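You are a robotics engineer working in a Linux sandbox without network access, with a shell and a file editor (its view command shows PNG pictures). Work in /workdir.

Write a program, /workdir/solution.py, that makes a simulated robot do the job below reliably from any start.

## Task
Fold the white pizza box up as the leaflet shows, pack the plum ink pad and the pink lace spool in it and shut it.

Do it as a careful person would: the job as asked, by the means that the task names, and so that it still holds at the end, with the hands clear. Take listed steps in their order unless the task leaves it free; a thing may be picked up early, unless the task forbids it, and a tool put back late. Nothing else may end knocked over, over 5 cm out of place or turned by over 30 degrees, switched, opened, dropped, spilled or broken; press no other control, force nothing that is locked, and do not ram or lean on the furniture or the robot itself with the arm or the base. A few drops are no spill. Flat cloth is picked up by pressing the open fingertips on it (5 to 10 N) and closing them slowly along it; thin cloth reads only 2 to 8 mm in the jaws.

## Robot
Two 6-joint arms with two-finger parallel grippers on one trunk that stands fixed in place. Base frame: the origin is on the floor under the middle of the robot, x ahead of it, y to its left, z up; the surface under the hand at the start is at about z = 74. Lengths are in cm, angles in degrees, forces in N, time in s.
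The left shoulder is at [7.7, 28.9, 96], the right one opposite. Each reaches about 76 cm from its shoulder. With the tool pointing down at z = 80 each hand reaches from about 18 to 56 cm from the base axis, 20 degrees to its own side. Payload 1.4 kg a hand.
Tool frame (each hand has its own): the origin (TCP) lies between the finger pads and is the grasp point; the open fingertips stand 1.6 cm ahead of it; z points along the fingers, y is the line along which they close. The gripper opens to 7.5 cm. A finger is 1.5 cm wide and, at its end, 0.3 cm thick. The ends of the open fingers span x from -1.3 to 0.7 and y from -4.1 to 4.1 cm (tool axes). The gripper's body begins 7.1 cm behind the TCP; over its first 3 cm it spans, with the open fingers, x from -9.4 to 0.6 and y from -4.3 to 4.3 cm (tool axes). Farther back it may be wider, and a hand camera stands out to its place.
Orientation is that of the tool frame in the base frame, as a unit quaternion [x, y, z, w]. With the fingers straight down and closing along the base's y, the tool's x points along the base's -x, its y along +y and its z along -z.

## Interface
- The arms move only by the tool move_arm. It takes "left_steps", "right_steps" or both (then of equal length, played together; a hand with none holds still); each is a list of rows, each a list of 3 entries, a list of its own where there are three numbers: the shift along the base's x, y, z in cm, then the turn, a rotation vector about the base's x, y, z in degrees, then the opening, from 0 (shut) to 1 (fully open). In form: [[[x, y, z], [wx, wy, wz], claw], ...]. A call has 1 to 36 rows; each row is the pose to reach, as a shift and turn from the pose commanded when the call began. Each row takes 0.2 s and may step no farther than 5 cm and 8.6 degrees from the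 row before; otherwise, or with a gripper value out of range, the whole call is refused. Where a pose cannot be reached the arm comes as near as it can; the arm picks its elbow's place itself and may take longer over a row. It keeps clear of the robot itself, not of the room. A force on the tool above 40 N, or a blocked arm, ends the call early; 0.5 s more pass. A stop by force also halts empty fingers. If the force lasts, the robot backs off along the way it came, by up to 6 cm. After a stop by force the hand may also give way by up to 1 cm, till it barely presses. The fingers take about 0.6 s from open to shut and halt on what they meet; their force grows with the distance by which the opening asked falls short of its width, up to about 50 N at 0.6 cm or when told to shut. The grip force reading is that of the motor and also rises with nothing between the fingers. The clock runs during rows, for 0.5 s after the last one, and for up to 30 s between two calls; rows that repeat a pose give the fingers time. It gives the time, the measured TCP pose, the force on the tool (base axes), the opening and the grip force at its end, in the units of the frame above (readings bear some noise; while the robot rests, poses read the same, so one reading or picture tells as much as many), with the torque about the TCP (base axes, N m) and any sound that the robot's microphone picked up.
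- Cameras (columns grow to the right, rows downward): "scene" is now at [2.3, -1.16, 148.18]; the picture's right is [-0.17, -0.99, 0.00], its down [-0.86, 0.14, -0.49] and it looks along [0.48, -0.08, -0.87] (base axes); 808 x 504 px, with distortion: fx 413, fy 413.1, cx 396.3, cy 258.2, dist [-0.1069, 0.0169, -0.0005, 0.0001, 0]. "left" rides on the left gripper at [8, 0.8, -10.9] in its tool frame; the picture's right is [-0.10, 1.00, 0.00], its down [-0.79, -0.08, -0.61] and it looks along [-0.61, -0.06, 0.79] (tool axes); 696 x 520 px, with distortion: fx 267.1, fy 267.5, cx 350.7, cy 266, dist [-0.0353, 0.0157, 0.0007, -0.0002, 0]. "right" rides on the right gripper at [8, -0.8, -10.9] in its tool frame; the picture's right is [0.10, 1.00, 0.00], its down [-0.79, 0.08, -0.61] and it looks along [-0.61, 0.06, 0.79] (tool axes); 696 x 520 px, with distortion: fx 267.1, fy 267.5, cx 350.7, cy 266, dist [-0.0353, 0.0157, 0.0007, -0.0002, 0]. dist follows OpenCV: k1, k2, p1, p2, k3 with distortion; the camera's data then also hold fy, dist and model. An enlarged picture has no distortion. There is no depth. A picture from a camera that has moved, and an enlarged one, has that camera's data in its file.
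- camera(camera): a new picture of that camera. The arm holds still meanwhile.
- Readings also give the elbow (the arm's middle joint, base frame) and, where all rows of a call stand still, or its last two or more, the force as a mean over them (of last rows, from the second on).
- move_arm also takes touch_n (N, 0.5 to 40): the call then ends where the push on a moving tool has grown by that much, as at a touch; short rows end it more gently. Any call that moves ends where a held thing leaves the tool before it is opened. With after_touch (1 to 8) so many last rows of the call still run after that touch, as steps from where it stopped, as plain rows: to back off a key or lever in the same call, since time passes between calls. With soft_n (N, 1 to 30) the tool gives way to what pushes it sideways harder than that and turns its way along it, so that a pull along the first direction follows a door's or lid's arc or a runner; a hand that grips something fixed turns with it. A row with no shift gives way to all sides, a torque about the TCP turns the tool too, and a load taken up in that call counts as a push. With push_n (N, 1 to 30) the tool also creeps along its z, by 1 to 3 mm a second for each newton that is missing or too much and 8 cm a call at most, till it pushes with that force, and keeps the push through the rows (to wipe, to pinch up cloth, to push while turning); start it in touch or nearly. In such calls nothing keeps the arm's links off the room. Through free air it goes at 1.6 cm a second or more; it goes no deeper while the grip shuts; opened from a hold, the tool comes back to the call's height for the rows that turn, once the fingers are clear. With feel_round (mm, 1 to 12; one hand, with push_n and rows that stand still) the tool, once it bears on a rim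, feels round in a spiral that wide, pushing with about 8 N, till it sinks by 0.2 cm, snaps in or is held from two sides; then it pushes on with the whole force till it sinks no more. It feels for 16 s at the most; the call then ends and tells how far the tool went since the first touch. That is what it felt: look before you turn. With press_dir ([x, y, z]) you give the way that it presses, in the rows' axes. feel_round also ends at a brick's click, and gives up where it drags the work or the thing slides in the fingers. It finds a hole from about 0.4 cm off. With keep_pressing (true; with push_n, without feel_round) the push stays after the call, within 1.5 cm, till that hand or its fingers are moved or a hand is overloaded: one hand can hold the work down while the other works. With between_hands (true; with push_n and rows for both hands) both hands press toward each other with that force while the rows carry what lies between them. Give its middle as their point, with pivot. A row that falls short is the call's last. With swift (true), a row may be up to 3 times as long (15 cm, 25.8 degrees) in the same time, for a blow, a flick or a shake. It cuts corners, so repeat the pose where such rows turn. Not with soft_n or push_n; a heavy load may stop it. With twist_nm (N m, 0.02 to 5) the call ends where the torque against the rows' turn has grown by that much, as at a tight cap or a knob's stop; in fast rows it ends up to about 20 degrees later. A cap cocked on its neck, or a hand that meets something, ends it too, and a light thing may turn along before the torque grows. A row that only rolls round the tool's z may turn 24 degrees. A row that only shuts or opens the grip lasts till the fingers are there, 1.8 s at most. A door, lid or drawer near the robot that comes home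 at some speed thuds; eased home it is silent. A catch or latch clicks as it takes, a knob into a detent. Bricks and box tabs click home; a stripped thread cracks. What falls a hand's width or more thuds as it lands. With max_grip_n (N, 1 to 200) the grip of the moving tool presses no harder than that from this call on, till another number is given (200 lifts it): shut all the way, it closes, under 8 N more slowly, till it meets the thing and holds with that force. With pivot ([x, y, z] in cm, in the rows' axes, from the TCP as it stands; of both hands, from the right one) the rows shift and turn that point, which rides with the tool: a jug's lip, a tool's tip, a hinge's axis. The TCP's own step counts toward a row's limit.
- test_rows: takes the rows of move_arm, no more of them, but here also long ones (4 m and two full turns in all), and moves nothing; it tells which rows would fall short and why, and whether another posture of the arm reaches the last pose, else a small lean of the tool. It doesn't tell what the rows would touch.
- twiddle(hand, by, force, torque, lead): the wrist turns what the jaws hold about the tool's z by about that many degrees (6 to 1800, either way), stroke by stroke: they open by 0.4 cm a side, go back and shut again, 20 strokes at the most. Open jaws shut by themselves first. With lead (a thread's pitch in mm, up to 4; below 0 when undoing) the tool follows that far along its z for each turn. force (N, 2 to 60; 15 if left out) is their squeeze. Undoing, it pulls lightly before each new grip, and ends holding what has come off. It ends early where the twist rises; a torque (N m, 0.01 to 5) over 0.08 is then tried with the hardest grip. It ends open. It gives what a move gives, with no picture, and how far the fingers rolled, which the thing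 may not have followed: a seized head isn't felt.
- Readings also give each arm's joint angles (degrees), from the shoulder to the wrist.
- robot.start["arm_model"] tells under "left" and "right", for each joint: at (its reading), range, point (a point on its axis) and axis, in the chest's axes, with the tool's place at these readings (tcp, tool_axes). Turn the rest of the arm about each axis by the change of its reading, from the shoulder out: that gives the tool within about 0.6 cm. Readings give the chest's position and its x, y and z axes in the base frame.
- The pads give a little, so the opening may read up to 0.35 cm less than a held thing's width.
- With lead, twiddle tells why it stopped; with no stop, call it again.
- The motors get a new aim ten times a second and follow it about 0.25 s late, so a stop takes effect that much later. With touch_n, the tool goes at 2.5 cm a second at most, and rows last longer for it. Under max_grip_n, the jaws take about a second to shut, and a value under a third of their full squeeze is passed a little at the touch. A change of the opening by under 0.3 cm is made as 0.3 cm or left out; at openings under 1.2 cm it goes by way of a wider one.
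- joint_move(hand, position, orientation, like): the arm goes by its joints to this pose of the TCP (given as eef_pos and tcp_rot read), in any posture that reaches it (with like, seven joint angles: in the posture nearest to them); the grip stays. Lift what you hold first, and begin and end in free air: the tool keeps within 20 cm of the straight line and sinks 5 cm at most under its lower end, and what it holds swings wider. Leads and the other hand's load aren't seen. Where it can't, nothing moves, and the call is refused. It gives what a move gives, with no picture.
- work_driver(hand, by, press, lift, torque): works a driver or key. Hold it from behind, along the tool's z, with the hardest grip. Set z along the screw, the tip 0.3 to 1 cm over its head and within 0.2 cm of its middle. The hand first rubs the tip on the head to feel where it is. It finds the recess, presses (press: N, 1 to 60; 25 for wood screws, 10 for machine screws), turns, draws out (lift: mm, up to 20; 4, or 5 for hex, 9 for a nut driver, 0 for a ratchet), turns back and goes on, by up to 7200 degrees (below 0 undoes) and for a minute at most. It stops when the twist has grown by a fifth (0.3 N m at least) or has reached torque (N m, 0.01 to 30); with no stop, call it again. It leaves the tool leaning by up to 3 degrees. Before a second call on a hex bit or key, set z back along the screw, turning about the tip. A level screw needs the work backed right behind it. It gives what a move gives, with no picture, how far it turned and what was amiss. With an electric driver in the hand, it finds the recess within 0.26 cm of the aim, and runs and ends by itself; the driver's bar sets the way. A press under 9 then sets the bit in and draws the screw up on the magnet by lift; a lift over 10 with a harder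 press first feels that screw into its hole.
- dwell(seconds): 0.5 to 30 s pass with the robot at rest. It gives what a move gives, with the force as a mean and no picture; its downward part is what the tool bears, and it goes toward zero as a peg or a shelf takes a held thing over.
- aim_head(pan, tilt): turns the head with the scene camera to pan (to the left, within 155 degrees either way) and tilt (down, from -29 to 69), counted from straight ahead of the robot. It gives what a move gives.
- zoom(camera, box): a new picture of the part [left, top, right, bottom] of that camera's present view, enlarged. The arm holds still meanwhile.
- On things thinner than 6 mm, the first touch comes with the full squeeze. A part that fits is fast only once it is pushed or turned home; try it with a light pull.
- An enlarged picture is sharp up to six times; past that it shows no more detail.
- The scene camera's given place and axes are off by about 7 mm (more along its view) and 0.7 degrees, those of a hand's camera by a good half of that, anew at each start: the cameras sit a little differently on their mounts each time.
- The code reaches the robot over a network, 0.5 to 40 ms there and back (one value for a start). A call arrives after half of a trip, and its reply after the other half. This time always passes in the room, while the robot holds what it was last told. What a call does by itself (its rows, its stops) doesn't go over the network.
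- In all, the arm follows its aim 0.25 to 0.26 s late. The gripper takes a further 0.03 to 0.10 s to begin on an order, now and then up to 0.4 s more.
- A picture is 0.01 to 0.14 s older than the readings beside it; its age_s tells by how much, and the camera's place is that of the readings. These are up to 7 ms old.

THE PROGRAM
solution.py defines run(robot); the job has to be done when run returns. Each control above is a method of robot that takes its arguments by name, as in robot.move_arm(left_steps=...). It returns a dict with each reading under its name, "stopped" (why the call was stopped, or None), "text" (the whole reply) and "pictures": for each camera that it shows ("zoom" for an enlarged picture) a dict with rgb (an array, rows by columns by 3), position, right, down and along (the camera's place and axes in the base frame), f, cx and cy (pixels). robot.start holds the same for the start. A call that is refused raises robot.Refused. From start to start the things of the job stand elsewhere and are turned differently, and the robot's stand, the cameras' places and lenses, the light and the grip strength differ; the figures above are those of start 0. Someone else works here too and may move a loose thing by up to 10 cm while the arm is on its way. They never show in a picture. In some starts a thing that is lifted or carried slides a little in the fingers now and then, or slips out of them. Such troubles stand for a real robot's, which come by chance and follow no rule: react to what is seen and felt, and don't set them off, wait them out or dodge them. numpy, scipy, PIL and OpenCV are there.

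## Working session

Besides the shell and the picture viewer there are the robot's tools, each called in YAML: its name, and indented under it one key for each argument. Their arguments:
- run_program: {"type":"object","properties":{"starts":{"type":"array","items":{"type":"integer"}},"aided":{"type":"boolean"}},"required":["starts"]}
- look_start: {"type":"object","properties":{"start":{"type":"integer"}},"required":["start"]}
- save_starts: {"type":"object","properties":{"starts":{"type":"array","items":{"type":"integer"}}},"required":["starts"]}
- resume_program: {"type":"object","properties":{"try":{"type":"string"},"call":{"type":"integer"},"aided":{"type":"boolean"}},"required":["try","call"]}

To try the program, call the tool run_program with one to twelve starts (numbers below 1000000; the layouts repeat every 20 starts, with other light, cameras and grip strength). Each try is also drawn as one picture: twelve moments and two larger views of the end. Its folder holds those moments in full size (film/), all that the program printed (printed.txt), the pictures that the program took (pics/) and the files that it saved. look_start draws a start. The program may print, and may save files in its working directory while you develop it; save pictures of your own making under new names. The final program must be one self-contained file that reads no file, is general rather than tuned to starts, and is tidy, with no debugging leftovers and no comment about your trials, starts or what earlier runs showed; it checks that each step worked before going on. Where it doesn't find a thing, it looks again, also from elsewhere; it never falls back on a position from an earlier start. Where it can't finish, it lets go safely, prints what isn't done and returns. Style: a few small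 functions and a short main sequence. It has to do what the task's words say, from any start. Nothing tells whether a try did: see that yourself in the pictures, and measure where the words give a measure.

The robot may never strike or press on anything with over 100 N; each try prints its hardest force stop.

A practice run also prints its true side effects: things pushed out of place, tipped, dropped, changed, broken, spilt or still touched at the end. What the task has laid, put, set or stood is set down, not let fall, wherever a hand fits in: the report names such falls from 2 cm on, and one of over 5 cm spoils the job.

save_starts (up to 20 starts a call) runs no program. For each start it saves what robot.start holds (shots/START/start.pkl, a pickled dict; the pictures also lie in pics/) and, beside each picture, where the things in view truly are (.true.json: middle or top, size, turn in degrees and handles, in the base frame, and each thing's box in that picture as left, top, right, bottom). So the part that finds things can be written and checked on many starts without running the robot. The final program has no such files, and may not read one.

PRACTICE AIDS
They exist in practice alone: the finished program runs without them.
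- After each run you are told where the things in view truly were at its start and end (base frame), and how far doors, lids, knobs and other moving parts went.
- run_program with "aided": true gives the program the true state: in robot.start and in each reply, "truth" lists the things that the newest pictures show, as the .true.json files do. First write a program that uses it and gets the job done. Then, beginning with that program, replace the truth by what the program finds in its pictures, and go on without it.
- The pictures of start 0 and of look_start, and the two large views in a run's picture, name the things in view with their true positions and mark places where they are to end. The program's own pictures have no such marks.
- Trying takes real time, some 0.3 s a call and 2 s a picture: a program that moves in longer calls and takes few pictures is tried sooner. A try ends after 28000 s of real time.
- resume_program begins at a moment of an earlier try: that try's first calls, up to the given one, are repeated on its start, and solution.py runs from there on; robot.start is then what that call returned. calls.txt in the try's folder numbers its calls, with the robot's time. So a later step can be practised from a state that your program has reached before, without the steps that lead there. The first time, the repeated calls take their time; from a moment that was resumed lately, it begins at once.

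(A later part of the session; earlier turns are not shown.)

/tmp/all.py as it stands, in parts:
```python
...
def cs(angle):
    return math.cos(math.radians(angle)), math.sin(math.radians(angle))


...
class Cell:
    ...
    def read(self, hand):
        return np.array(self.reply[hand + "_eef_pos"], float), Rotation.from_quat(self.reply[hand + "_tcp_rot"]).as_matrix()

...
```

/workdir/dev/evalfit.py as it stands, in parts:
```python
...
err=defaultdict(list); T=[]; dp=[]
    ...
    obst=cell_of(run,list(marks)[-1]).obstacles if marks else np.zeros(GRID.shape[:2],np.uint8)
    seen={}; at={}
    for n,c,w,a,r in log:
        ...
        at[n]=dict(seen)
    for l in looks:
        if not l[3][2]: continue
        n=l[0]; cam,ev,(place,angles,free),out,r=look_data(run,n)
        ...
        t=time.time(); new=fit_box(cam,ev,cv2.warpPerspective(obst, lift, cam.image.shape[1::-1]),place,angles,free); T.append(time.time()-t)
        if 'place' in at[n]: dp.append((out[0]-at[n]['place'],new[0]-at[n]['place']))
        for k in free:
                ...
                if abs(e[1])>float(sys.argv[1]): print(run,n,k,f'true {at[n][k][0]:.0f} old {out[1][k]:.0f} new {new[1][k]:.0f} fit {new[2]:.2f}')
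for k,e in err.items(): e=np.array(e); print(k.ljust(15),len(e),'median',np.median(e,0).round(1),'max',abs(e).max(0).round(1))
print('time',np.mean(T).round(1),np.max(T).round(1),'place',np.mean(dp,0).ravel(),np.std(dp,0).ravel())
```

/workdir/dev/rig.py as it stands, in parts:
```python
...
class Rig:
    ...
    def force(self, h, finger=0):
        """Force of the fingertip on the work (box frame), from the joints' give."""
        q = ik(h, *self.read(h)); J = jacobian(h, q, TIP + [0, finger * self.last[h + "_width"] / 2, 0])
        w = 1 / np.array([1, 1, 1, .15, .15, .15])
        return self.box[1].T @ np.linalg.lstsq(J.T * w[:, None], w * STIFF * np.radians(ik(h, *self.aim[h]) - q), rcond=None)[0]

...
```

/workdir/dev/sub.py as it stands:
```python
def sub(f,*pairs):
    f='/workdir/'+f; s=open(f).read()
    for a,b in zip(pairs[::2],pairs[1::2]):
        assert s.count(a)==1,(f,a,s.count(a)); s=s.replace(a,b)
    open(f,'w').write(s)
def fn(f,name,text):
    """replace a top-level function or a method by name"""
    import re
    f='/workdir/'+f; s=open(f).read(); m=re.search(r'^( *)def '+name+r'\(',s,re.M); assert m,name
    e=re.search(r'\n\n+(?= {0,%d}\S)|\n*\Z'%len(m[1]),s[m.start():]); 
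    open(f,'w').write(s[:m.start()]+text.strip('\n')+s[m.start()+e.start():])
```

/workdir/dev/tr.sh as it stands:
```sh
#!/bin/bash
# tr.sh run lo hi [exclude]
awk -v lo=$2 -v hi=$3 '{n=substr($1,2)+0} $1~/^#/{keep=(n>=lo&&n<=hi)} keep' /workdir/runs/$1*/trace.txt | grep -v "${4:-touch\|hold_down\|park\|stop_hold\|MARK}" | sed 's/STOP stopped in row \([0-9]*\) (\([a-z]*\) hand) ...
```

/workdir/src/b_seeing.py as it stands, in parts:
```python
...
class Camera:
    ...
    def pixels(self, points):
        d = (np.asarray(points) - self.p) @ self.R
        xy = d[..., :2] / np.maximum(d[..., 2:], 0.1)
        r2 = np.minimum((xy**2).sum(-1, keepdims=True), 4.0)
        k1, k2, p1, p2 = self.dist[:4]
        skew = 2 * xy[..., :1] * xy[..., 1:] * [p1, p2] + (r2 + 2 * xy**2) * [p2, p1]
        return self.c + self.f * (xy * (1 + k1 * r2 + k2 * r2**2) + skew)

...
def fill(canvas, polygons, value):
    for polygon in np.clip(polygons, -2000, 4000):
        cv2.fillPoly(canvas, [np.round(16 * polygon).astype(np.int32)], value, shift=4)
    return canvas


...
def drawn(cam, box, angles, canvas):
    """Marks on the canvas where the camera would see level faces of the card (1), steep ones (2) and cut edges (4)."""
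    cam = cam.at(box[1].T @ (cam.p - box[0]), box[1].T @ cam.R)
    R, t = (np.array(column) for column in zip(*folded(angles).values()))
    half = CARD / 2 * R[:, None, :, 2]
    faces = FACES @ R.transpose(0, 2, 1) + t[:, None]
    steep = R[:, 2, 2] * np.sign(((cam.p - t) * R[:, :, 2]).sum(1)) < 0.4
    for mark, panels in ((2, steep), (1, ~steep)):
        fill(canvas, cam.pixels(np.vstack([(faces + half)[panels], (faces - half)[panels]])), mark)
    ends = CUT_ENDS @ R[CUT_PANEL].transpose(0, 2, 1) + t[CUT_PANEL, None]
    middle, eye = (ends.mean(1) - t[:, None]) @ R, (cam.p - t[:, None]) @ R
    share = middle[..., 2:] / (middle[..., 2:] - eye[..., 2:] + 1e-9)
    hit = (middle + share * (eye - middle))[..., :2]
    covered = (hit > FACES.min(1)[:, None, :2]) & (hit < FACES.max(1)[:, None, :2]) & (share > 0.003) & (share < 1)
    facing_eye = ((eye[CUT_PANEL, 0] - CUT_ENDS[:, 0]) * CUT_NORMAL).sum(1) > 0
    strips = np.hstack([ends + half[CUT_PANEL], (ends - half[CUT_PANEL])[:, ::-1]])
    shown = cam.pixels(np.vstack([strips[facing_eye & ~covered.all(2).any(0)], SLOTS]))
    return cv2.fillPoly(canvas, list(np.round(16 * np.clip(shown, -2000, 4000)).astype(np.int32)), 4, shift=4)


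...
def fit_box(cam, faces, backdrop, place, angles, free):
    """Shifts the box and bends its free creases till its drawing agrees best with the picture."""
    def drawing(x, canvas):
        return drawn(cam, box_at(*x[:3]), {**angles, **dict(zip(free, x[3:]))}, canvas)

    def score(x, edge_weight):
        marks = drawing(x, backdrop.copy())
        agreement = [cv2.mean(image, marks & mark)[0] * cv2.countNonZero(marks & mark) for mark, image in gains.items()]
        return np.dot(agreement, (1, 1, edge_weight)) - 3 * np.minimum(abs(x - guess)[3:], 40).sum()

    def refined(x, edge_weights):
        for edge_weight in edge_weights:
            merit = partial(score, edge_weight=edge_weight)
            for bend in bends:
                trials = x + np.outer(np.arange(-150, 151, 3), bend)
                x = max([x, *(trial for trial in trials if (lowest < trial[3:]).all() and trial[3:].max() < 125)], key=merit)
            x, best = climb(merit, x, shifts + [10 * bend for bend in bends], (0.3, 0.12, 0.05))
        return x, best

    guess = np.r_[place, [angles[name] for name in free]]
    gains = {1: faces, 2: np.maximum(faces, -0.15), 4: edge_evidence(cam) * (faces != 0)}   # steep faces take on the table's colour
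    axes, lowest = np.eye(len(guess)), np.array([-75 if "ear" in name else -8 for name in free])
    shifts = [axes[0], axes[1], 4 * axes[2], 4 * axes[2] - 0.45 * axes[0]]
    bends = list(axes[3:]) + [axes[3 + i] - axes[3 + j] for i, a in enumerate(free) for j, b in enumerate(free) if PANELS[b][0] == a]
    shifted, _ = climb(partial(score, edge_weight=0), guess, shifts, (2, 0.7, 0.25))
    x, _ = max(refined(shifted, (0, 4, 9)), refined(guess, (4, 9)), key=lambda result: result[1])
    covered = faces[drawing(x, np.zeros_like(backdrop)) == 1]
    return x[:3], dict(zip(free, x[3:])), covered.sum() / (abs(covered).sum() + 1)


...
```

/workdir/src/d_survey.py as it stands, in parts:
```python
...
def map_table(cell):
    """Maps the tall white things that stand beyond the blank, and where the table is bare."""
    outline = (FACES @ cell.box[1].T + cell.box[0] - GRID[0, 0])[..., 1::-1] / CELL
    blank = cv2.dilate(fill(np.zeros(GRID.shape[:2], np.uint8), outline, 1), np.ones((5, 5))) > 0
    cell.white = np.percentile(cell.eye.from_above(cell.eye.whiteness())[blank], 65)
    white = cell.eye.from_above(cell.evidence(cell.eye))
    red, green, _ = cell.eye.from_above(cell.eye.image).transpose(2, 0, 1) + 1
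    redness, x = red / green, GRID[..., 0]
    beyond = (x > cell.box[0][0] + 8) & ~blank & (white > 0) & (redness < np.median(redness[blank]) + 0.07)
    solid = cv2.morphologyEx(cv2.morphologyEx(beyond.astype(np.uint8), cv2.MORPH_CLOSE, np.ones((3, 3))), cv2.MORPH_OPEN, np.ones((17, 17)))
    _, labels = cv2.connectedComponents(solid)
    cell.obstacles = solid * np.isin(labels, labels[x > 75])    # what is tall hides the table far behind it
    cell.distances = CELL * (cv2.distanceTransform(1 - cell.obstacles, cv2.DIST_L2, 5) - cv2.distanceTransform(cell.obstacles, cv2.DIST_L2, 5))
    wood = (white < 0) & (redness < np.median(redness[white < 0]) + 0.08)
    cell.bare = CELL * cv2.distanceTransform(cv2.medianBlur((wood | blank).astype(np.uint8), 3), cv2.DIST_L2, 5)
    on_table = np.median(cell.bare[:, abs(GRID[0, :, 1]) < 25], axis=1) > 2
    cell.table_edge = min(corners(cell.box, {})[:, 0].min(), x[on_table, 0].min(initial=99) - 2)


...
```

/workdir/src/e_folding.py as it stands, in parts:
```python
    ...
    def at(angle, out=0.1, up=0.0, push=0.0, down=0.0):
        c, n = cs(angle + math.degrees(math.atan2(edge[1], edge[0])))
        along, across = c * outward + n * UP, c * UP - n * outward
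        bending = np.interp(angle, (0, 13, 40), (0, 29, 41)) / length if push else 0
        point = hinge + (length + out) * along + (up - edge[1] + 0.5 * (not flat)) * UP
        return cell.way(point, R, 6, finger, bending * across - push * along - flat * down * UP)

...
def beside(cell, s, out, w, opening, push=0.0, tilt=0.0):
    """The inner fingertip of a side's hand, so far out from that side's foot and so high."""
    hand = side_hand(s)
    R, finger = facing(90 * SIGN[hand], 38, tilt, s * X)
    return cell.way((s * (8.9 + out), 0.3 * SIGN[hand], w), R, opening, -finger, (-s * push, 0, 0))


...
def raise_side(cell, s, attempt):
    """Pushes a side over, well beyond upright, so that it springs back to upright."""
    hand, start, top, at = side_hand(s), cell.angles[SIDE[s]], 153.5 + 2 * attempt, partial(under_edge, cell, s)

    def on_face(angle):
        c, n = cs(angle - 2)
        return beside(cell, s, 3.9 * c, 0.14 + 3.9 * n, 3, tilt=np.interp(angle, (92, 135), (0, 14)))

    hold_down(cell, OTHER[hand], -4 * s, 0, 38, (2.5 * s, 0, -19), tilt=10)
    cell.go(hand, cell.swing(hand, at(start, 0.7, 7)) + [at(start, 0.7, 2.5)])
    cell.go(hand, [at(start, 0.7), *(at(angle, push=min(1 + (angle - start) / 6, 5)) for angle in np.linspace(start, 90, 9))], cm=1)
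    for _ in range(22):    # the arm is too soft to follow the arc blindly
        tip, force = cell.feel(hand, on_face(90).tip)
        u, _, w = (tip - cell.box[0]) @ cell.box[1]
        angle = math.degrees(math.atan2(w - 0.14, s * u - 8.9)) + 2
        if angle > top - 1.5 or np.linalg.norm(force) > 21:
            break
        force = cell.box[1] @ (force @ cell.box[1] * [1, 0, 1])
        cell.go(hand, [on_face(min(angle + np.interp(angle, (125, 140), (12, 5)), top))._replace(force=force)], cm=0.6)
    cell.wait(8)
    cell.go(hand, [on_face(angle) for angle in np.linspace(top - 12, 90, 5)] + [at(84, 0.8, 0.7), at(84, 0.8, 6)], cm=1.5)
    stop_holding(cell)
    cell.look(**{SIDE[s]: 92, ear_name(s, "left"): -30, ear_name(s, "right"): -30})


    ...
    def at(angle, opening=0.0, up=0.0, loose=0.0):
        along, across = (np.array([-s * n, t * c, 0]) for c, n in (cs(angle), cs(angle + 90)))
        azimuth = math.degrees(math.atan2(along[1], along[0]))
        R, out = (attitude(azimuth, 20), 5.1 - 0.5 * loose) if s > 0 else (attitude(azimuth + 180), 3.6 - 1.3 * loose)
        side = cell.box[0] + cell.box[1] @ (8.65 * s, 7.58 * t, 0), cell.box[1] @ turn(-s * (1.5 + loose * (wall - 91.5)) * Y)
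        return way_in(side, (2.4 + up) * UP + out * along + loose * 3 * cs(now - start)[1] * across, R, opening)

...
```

```bash
cd /workdir
cat > /tmp/e.py <<'E'
exec(open('/workdir/dev/sub.py').read())
sub('src/b_seeing.py','''    for mark, panels in ((2, steep), (1, ~steep)):
        fill(canvas, cam.pixels(np.vstack([(faces + half)[panels], (faces - half)[panels]])), mark)
''','''    both_faces = cam.pixels(np.stack([faces + half, faces - half], axis=1))
    for panel in np.argsort(faces[..., 2].min(1) + faces[..., 2].max(1)):
        fill(canvas, both_faces[panel], 1 + int(steep[panel]))
''',
'''(lowest < trial[3:]).all() and trial[3:].max() < 125)]''','''(lowest < trial[3:]).all() and (trial[3:] < highest).all())]''',
'''    shifts = [axes[0], axes[1], 4 *''','''    highest = np.array([100 if name in ("back", "lid") else 125 for name in free])
    shifts = [axes[0], axes[1], 4 *''',
'''    x, _ = max(refined(shifted, (0, 4, 9)), refined(guess, (4, 9)), key=lambda result: result[1])''',
'''    nearby = np.arange(-4, 5) * 0.45
    nudged = max((guess + x * axes[0] + y * axes[1] for x in nearby for y in nearby), key=partial(score, edge_weight=9))
    x, _ = max(refined(shifted, (0, 4, 9)), refined(nudged, (4, 9)), key=lambda result: result[1])''')
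sub('src/d_survey.py','''    cell.obstacles = solid * np.isin(labels, labels[x > 75])    # what is tall hides the table far behind it
''','''    tall = solid * np.isin(labels, labels[x > 75])    # what is tall hides the table far behind it
    cell.obstacles = cv2.morphologyEx(tall, cv2.MORPH_CLOSE, np.ones((1, 31)))
''')
sub('src/e_folding.py','''        c, n = cs(angle - 2)
        return beside(cell, s, 3.9 * c, 0.14 + 3.9 * n, 3,''','''        c, n = np.array(cs(angle - 2)) * (np.interp(angle, (115, 145), (3.2, 3.9)) - 0.15 * attempt)
        return beside(cell, s, c, 0.14 + n, 3,''',
'''        force = cell.box[1] @ (force @ cell.box[1] * [1, 0, 1])
''','''        force = cell.box[1] @ (force @ cell.box[1][:, 0], 0, min(force[2], 0))
''')
sub('dev/evalfit.py',"    seen={}; at={}","    obst=cv2.morphologyEx(obst,cv2.MORPH_CLOSE,np.ones((1,31)))\n    seen={}; at={}","if 'place' in at[n]: dp.append((out[0]-at[n]['place'],new[0]-at[n]['place']))",
"if 'place' in at[n]: mine.append((n,out[0]-at[n]['place'],new[0]-at[n]['place'],new[2]))","    for l in looks:","    mine=[]\n    for l in looks:",
"for k,e in err.items()","""    med=np.median([m[2] for m in mine],0)
    for n,o,w,f in mine:
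        dp.append((o-med,w-med))
        if abs((w-med)*[1,1,.3]).max()>.45 or f<.9: print(run,n,'place',(o-med).round(1),(w-med).round(1),f'fit {f:.2f}')
for k,e in err.items()""")
E
python3 /tmp/e.py; time (python3 dev/evalfit.py 6 089_start30 089_start26 > /tmp/o1 & python3 dev/evalfit.py 6 084_start23 083_start24 > /tmp/o2; wait); cat /tmp/o1 /tmp/o2
```

```text
089_start30 384 inner true 3 old 10 new 11 fit 1.00
089_start30 406 inner true 4 old 19 new 19 fit 0.99
089_start30 428 front true 52 old 78 new 78 fit 1.00
089_start30 585 lid true 95 old 77 new 22 fit 0.97
089_start30 610 lid true 95 old 35 new 21 fit 0.97
089_start30 585 place [ 2.4  0.3 -0.1] [ 2.1  0.3 -0.2] fit 0.97
089_start30 610 place [ 2.4  0.4 -0.2] [ 2.3  0.3 -0.6] fit 0.97
089_start26 152 far true 20 old 13 new 13 fit 1.00
far             12 median [-0.5 -0.4] max [7.2 7.2]
near            17 median [-0.5 -0.3] max [3. 3.]
far front ear   3 median [ 0.2 -0.3] max [0.4 0.4]
far back ear    3 median [-0.1 -1. ] max [0.6 1.3]
near front ear  7 median [0.  0.4] max [1.2 1.5]
near back ear   10 median [-0.6 -0.6] max [1.5 1.5]
inner           2 median [10.6 11.3] max [14.8 14.8]
front           3 median [1.1 0.4] max [25.6 25.7]
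back            15 median [0.9 0. ] max [28.8  3.7]
lid             15 median [-3.5 -3.7] max [60.1 73.9]
near wing       1 median [1.3 0.3] max [1.3 0.3]
far wing        1 median [-1.1 -1.2] max [1.1 1.2]
flap            1 median [3.3 4.8] max [3.3 4.8]
time 3.5 6.7 place [ 0.16 -0.06  0.05  0.09  0.   -0.01] [0.63 0.28 0.33 0.48 0.1  0.31]
084_start23 372 inner true 2 old 9 new 10 fit 1.00
084_start23 387 front true 52 old 33 new 33 fit 0.99
084_start23 462 front true 16 old 4 new 8 fit 0.99
084_start23 463 front true 16 old 5 new 5 fit 0.99
084_start23 490 front true 51 old 78 new 77 fit 0.99
083_start24 397 top true 4 old 54 new 54 fit 0.99
083_start24 544 lid true 4 old -3 new -2 fit 0.99
083_start24 604 back true 51 old 54 new 26 fit 0.92
083_start24 604 lid true 44 old 41 new 71 fit 0.92
083_start24 620 lid true 51 old 44 new 43 fit 0.97
083_start24 626 back true 51 old 54 new 58 fit 0.95
083_start24 626 lid true 50 old 44 new 40 fit 0.95
083_start24 645 lid true 52 old 38 new 44 fit 0.97
083_start24 651 back true 51 old 56 new 61 fit 0.96
083_start24 651 lid true 51 old 42 new 38 fit 0.96
083_start24 670 back true 90 old 70 new 77 fit 0.99
083_start24 670 lid true 84 old 101 new 94 fit 0.99
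083_start24 651 place [-0.   0.  -0.6] [-0.1 -0.6 -1.4] fit 0.96
083_start24 670 place [-0.3  1.8  1.3] [-0.2  1.2  1. ] fit 0.99
far             11 median [0.1 0. ] max [2.4 2.7]
near            11 median [0. 0.] max [0.7 1.1]
far front ear   5 median [-0.1 -0.1] max [1.2 1. ]
far back ear    5 median [-0.3 -0.3] max [1.7 1.7]
near front ear  5 median [0.4 0.4] max [1.7 1.4]
near back ear   5 median [0.3 0.3] max [1.5 1.5]
inner           2 median [3.9 4.4] max [7.5 8.1]
front           11 median [-0.3 -0.6] max [26.7 26. ]
back            24 median [3.2 2.7] max [20.6 24.6]
lid             24 median [-4.4 -4.2] max [17.3 27.3]
near wing       2 median [1.2 0.3] max [3.1 1.2]
far wing        2 median [-1.4 -0.4] max [3.3 1.6]
flap            2 median [3.5 1.9] max [4.7 4.4]
top             1 median [50.3 50.2] max [50.3 50.2]
time 3.2 7.0 place [-0.    0.03  0.03 -0.01  0.01 -0.  ] [0.08 0.25 0.32 0.07 0.19 0.39]
real	3m9.654s
user	5m36.177s
sys	0m0.495s
```

```bash
cd /workdir && dev/tr.sh 089_start30 199 248 "touch\|park\|MARK\|let_go\|hold_down"; dev/tr.sh 089_start30 310 452 "touch\|park\|MARK\|let_go\|hold_down\|left-tool"
```

```text
#199 look [32 5.7 9.4] [-0.6 2 -0.6] fit 1.00 far=94/94 ffe=-39/-39 fbe=-40
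== stand the far side up #176-199 at [32 6 9.] far=94/94
#200 pinch_wall<carry<make_room L[7.95 -0.36 12.34]|2 w4.0 [32.6 3.7 10 0 ]
#201 look [32 5.7 9.4] [-0.6 2 -0.6] fit 1.00
#202 pinch_wall<carry<make_room L[8.38 -0.45 4.4 ]|3 w0.2 [32.6 3.7 10 0 ]
#203 pinch_wall<carry<make_room L[8.38 -0.45 4.4 ]|3 w0.2 [32.6 3.7 10 0 ]
#204 carry<make_room L[15.98 5.89 4.36]|6 w0.2 [39 13.4 -5 0 ] ffe=-26
#205 release_wall<carry<make_ro L[8.1 -0.35 11.93]|1 w3.0 [39 13.4 -5 0 ] ffe=-30
#207 look [38.4 15.3 -5.2] [-0.6 1.9 -0.2] fit 1.00
#209 look [38.4 15.3 -5.2] [-0.6 1.9 -0.2] fit 1.00
#212 raise_side R[-14.04 -0.84 5.13]|3 w0.0 [38.9 13.4 -5 0 ] F[-0.4 2.6 -4.7]
#213 raise_side R[-10.35 -0.78 4.96]|7 w3.0 [39 13.4 -5 0 ] near=93 F[ 3.6 0.9 -1.6]
#214 raise_side R[-9.87 -0.89 5.17]|5 w3.0 [39 13.4 -5 0 ] near=98 F[ 3.5 -1.9 2.9]
#215 raise_side R[-9.68 -0.84 5.18]|6 w3.0 [39 13.4 -5 0 ] near=101 F[4.9 0.5 2.4]
#216 raise_side R[-9 -0.8 5.26]|6 w3.0 [39 13.4 -5 0 ] near=112 F[5.3 1.2 0.9]
#217 raise_side R[-7.06 -0.53 5.48]|8 w3.0 [39 13.4 -5 0 ] near=97 F[ 3 1.7 -2.7]
#218 raise_side R[-7.34 -0.64 4.15]|5 w3.0 [39 13.4 -5 0 ] near=94 F[ 2.7 0.6 -4.6]
#219 raise_side R[-7.61 -0.88 3.39]|5 w3.0 [39 13.4 -5 0 ] near=81 F[ 2.3 -1 -2.5]
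#220 raise_side R[-7.61 -0.9 3.07]|9 w3.1 [39 13.4 -5 0 ] near=77 F[ 3 0.4 -2.7]
#221 raise_side R[-7.58 -0.91 3 ]|6 w3.1 [39 13.4 -5 0 ] F[ 3.9 0.4 -3.4]
#223 raise_side R[-12.2 -0.68 10.55]|3 w3.0 [39 13.4 -5 0 ] near=59 F[-0.1 -1.7 3.8]
#228 look [38.5 15.3 -5.2] [-0.5 1.9 -0.2] fit 1.00 near=60/59 nfe=0/0 nbe=0/1
#230 look [38.5 15.3 -5.2] [-0.5 1.9 -0.2] fit 1.00
#233 raise_side R[-13.61 -0.71 6.93]|2 w1.8 [39 13.4 -5 0 ] F[ 0.2 3 -6.3]
#234 raise_side R[-9.82 -0.61 5.13]|7 w3.0 [39 13.4 -5 0 ] near=99 F[ 2.6 1 -2.1]
#235 raise_side R[-9.33 -0.72 5.07]|5 w3.0 [39 13.4 -5 0 ] near=108 F[ 3.1 -1 -0.5]
#236 raise_side R[-8.9 -0.77 4.93]|5 w3.0 [39 13.4 -5 0 ] near=116 F[ 4.6 1.4 -3.6]
#237 raise_side R[-8.04 -0.96 4.58]|5 w3.0 [39 13.4 -5 0 ] near=130 F[ 4.8 1.6 -6 ]
#238 raise_side R[-7.58 -1.08 4.05]|9 w3.0 [39 13.4 -5 0 ] near=137 nfe=-5 nbe=-5 F[ 6.1 3.1 -11.9]
#239 raise_side R[-7.19 -1.2 3.53]|15 w3.0 [39 13.4 -5 0 ] near=144 nfe=-20 nbe=-20 F[ 5.4 0.5 -12.5]
#240 raise_side R[-7 -1.24 3.2 ]|18 w3.0 [39 13.4 -5 0 ] near=149 nfe=-35 nbe=-35 F[ 5.6 1.9 -16.4]
#241 raise_side R[-6.73 -1.29 2.56]|15 w3.0 [39 13.4 -5 0 ] near=159 nfe=-72 nbe=-72 F[ 3.2 -2.1 -11.7]
#243 raise_side R[-12.31 -0.64 10.53]|4 w3.0 [39 13.4 -5 0 ] near=95 nfe=-42 nbe=-42 F[ 0.2 -2.3 4.6]
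#248 look [38.5 15.3 -5.2] [-0.5 1.9 -0.2] fit 0.96 near=95/95 nfe=-43/-42 nbe=-43/-42
== stand the near side up #199-248 at [38 15 -5.] near=95/95
#310 look [34.4 10.5 2.6] [-0.6 2 -0.4] fit 0.96 far=91/91 fbe=90
== fold the far back ear in #286-310 at [34 10 3.] fbe=90
#312 look [34.4 10.5 2.6] [-0.6 2 -0.4] fit 0.96
#315 fold_ear R[-9.87 -11.56 4.11]|3 w7.1 [35 8.5 3 0 ]
#316 fold_ear R[-6.95 -11.56 3.81]|1 w2.7 [35 8.5 3 0 ]
#317 fold_ear R[-6.58 -3.91 3.65]|4 w0.0 [35 8.5 3 0 ]
#319 fold_ear R[-4.34 -7.42 9.63]|3 w2.5 [35 8.5 3 0 ]
#324 look [34.4 10.5 2.6] [-0.6 2 -0.4] fit 0.96 near=91/91 nbe=-42
#326 look [34.4 10.5 2.6] [-0.6 2 -0.4] fit 0.96
#329 fold_ear R[-10 -11.31 4.09]|2 w7.1 [35 8.5 3 0 ]
#330 fold_ear R[-7.05 -11.56 3.88]|1 w3.8 [35 8.5 3 0 ]
#331 fold_ear R[-6.72 -3.94 3.73]|7 w0.0 [35 8.5 3 0 ]
#333 fold_ear R[-4.17 -7.23 9.42]|2 w2.5 [35 8.5 3 0 ]
#338 look [34.4 10.5 2.6] [-0.6 2 -0.4] fit 0.96 near=91/91 nbe=-42
#340 look [34.4 10.5 2.6] [-0.6 2 -0.4] fit 0.96
#343 fold_ear R[-9.93 -11.25 4.09]|2 w7.0 [35 8.5 3 0 ]
#344 fold_ear R[-7.05 -11.51 3.86]|2 w3.1 [35 8.5 3 0 ] nbe=-36
#345 fold_ear R[-6.78 -3.78 3.82]|2 w0.0 [35 8.5 3 0 ]
#347 fold_ear R[-4.17 -7.63 9.54]|1 w2.5 [35 8.5 3 0 ]
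#352 look [34.4 10.5 2.6] [-0.6 2 -0.4] fit 0.96 near=92/92 nbe=-35
#354 look [34.4 10.5 2.6] [-0.6 2 -0.4] fit 0.96
#357 fold_ear R[-9.82 -11.21 3.97]|2 w7.0 [35 8.5 3 0 ]
#358 fold_ear R[-7.15 -11.78 3.87]|3 w2.7 [35 8.5 3 0 ] nbe=5
#359 fold_ear R[-6.71 -3.72 3.97]|8 w0.2 [35 8.5 3 0 ] nbe=155
#361 fold_ear R[-4.34 -7.3 9.62]|2 w2.5 [35 8.5 3 0 ] nbe=91
#366 look [34.4 10.4 2.6] [-0.6 1.9 -0.4] fit 0.96 near=91/92 nbe=92
== fold the near back ear in #310-366 at [34 10 3.] nbe=92
#368 look [34.4 10.4 2.6] [-0.6 1.9 -0.4] fit 0.96
#372 lift_edge<lift_front L[-0.05 15.85 2.85]|3 w6.0 [35 8.6 3 0 ] F[-1 0.8 4.2]
#375 lift_edge<lift_front L[-0.41 15.87 1.84]|12 w6.0 [35 8.6 3 0 ] F[ 1.7 -1.2 -8.8]
#376 lift_edge<lift_front L[-0.44 14.71 1.93]|18 w6.1 [35 8.6 3 0 ] F[ 2.3 -15.5 -10.6]
#377 lift_edge<lift_front L[-0.36 13.86 4.96]|14 w6.1 [35 8.6 3 0 ] front=2 top=17 inner=15 F[ 1.5 -12.3 -1.1]
#379 lift_edge<lift_front L[0.02 17.37 10.4 ]|3 w6.0 [35.1 8.6 3 0 ] top=6 inner=3 F[-3.7 1.1 12.6]
#384 look [34.5 10.5 2.4] [-0.6 1.9 -0.6] fit 0.96 inner=10/3
== lift the front #366-384 at [35 11 2.] front=0/-0 inner=10/3
#385 pinch_wall<carry<make_room L[8.3 -0.35 12.27]|6 w4.0 [35.1 8.6 3 0 ]
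#386 look [34.5 10.5 2.4] [-0.6 1.9 -0.6] fit 0.97
#387 pinch_wall<carry<make_room L[8.58 -0.41 4.37]|3 w0.2 [35.1 8.6 3 0 ]
#388 pinch_wall<carry<make_room L[8.58 -0.41 4.37]|3 w0.2 [35.1 8.6 3 0 ]
#389 carry<make_room L[10.07 -2.54 4.33]|5 w0.2 [36.8 7.4 -1 0 ]
#390 release_wall<carry<make_ro L[8.3 -0.14 11.91]|2 w3.0 [36.8 7.4 -1 0 ]
#392 look [36.2 9.3 -1.7] [-0.6 1.9 -0.7] fit 0.95
#394 look [36.2 9.3 -1.7] [-0.6 1.9 -0.7] fit 0.95
#397 Rf L[-0.53 20.94 4.95]|3 w6.0 [36.9 7.6 -1 0 ]
#398 Rf L[-0.76 13.76 3.54]|5 w6.0 [36.9 7.6 -1 0 ] front=6 top=9 inner=6
#399 Rf L[-0.92 6.82 8.2 ]|26 w6.0 [36.9 7.6 -1 0 ] ffe=115 nfe=115 front=92 top=7
#401 Rf L[-0.73 19.86 14.34]|3 w6.0 [36.9 7.6 -1 0 ] ffe=90 nfe=90 front=52
#406 look [36.3 9.6 -1.7] [-0.6 2 -0.7] fit 0.94 inner=19/4 front=48/52
== raise the front wall #384-406 at [36 10 -2.] front=48/52 front=48/52 front=48/52 inner=19/4
#407 pinch_wall<carry<make_room L[8.32 0.04 12.39]|3 w4.0 [36.9 7.6 -1 0 ]
#408 look [36.3 9.6 -1.7] [-0.6 2 -0.7] fit 0.95
#409 pinch_wall<carry<make_room L[8.55 -0.25 4.35]|2 w0.2 [37 7.6 -1 0 ]
#410 pinch_wall<carry<make_room L[8.55 -0.25 4.35]|2 w0.2 [37 7.6 -1 0 ]
#411 carry<make_room L[9.91 -2.51 4.33]|6 w0.2 [38.4 5.9 -4 0 ] far=91
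#412 release_wall<carry<make_ro L[8.45 -0.4 12.03]|3 w3.0 [38.4 5.9 -4 0 ]
#414 look [37.8 7.8 -4.6] [-0.6 1.9 -0.6] fit 0.93
#416 look [37.8 7.8 -4.4] [-0.6 1.9 -0.4] fit 0.92
#419 rf L[-5.17 20.48 4.65]|5 w4.0 [38.5 6 -4 0 ]
#420 rf L[-5.35 8.21 6.26]|13 w4.8 [38.5 6 -4 0 ] near=90 ffe=110 nfe=110 front=91 top=24 inner=15
#421 rf L[-4.91 6.2 5.36]|31 w3.3 [38.5 6 -4 0 ] ffe=107 nfe=107 top=65 inner=49
Stopped: the hand is not where it should be
#422 back_off<withdraw L[-2.77 6.23 10.33]|3 w5.3 [38.5 6 -4 0 ] ffe=90 nfe=90 front=56 top=41 inner=22
#422 back_off<withdraw STOP ['left hand out of reach, approached as far as the arm can: row 9 (row 9: joint 4 at its end (1 is at the shoulder); short
Stopped: out of reach
#425 back_off<withdraw [38.8 5.9 -4 0 ]
#428 look [38.2 7.8 -4.2] [-0.6 1.9 -0.2] fit 0.93 front=78/52
#430 look [38.1 7.8 -4.4] [-0.7 1.9 -0.4] fit 0.91
#433 rf L[-5.4 20.57 4.88]|4 w4.0 [38.8 6.1 -4 0 ]
#434 rf L[-5.36 8.31 5.78]|7 w4.7 [38.9 6.1 -4 0 ] front=90
#435 rf L[-4.9 6.92 5.02]|2 w3.2 [38.7 6.2 -3 0 ] front=88 top=86 inner=40
#435 rf left-tool 16 left
#436 rf L[-5.17 6.93 4.48]|7 w3.1 R[-1.06 -3.97 1.84]|1 w0.0 [38.3 6.5 -4 0 ] nfe=91 front=90 top=96
#436 rf left-tool 11 left
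#437 rf L[-5.02 6.58 4.03]|19 w3.0 R[-1.1 -4.27 1.44]|18 w0.0 [38.4 6.4 -4 0 ] top=98 inner=41
#438 press<rf L[-5.39 7.31 3.46]|2 w2.5 [38.3 6.5 -4 0 ] inner=58
#438 press<rf left-tool 10 left
#439 press<rf L[-5.23 7.07 3.47]|8 w2.5 R[-0.92 -4.26 1.43]|21 w0.0 [38.4 6.4 -4 0 ]
#440 press<rf L[-5.28 7.13 3.48]|3 w2.5 [38.4 6.4 -4 0 ]
#445 press<rf L[-5.09 6.43 3.74]|3 w2.2 [38.5 5.3 -4 0 ] front=88 top=83 inner=75
#445 press<rf left-tool 3 left
#446 press<rf L[-4.81 7.21 4.02]|6 w0.9 [38.7 5.4 -4 0 ] front=90 top=69 inner=109
#447 press<rf L[-5.55 7.36 3.43]|18 w1.8 [38.1 5.7 -3 0 ] top=90 inner=90 heard: click, click
#448 press<rf L[-4.79 6.98 3.4 ]|2 w1.8 [38.1 5.6 -3 0 ]
#449 rf L[-4.88 6.48 14.51]|3 w6.0 [38.1 5.6 -3 0 ]
#452 look [37.5 7.5 -3.8] [-0.6 1.9 -0.8] fit 0.93 front=90/89
== lock the inner wall #406-452 at [38 8 -4.] front=90/89
```

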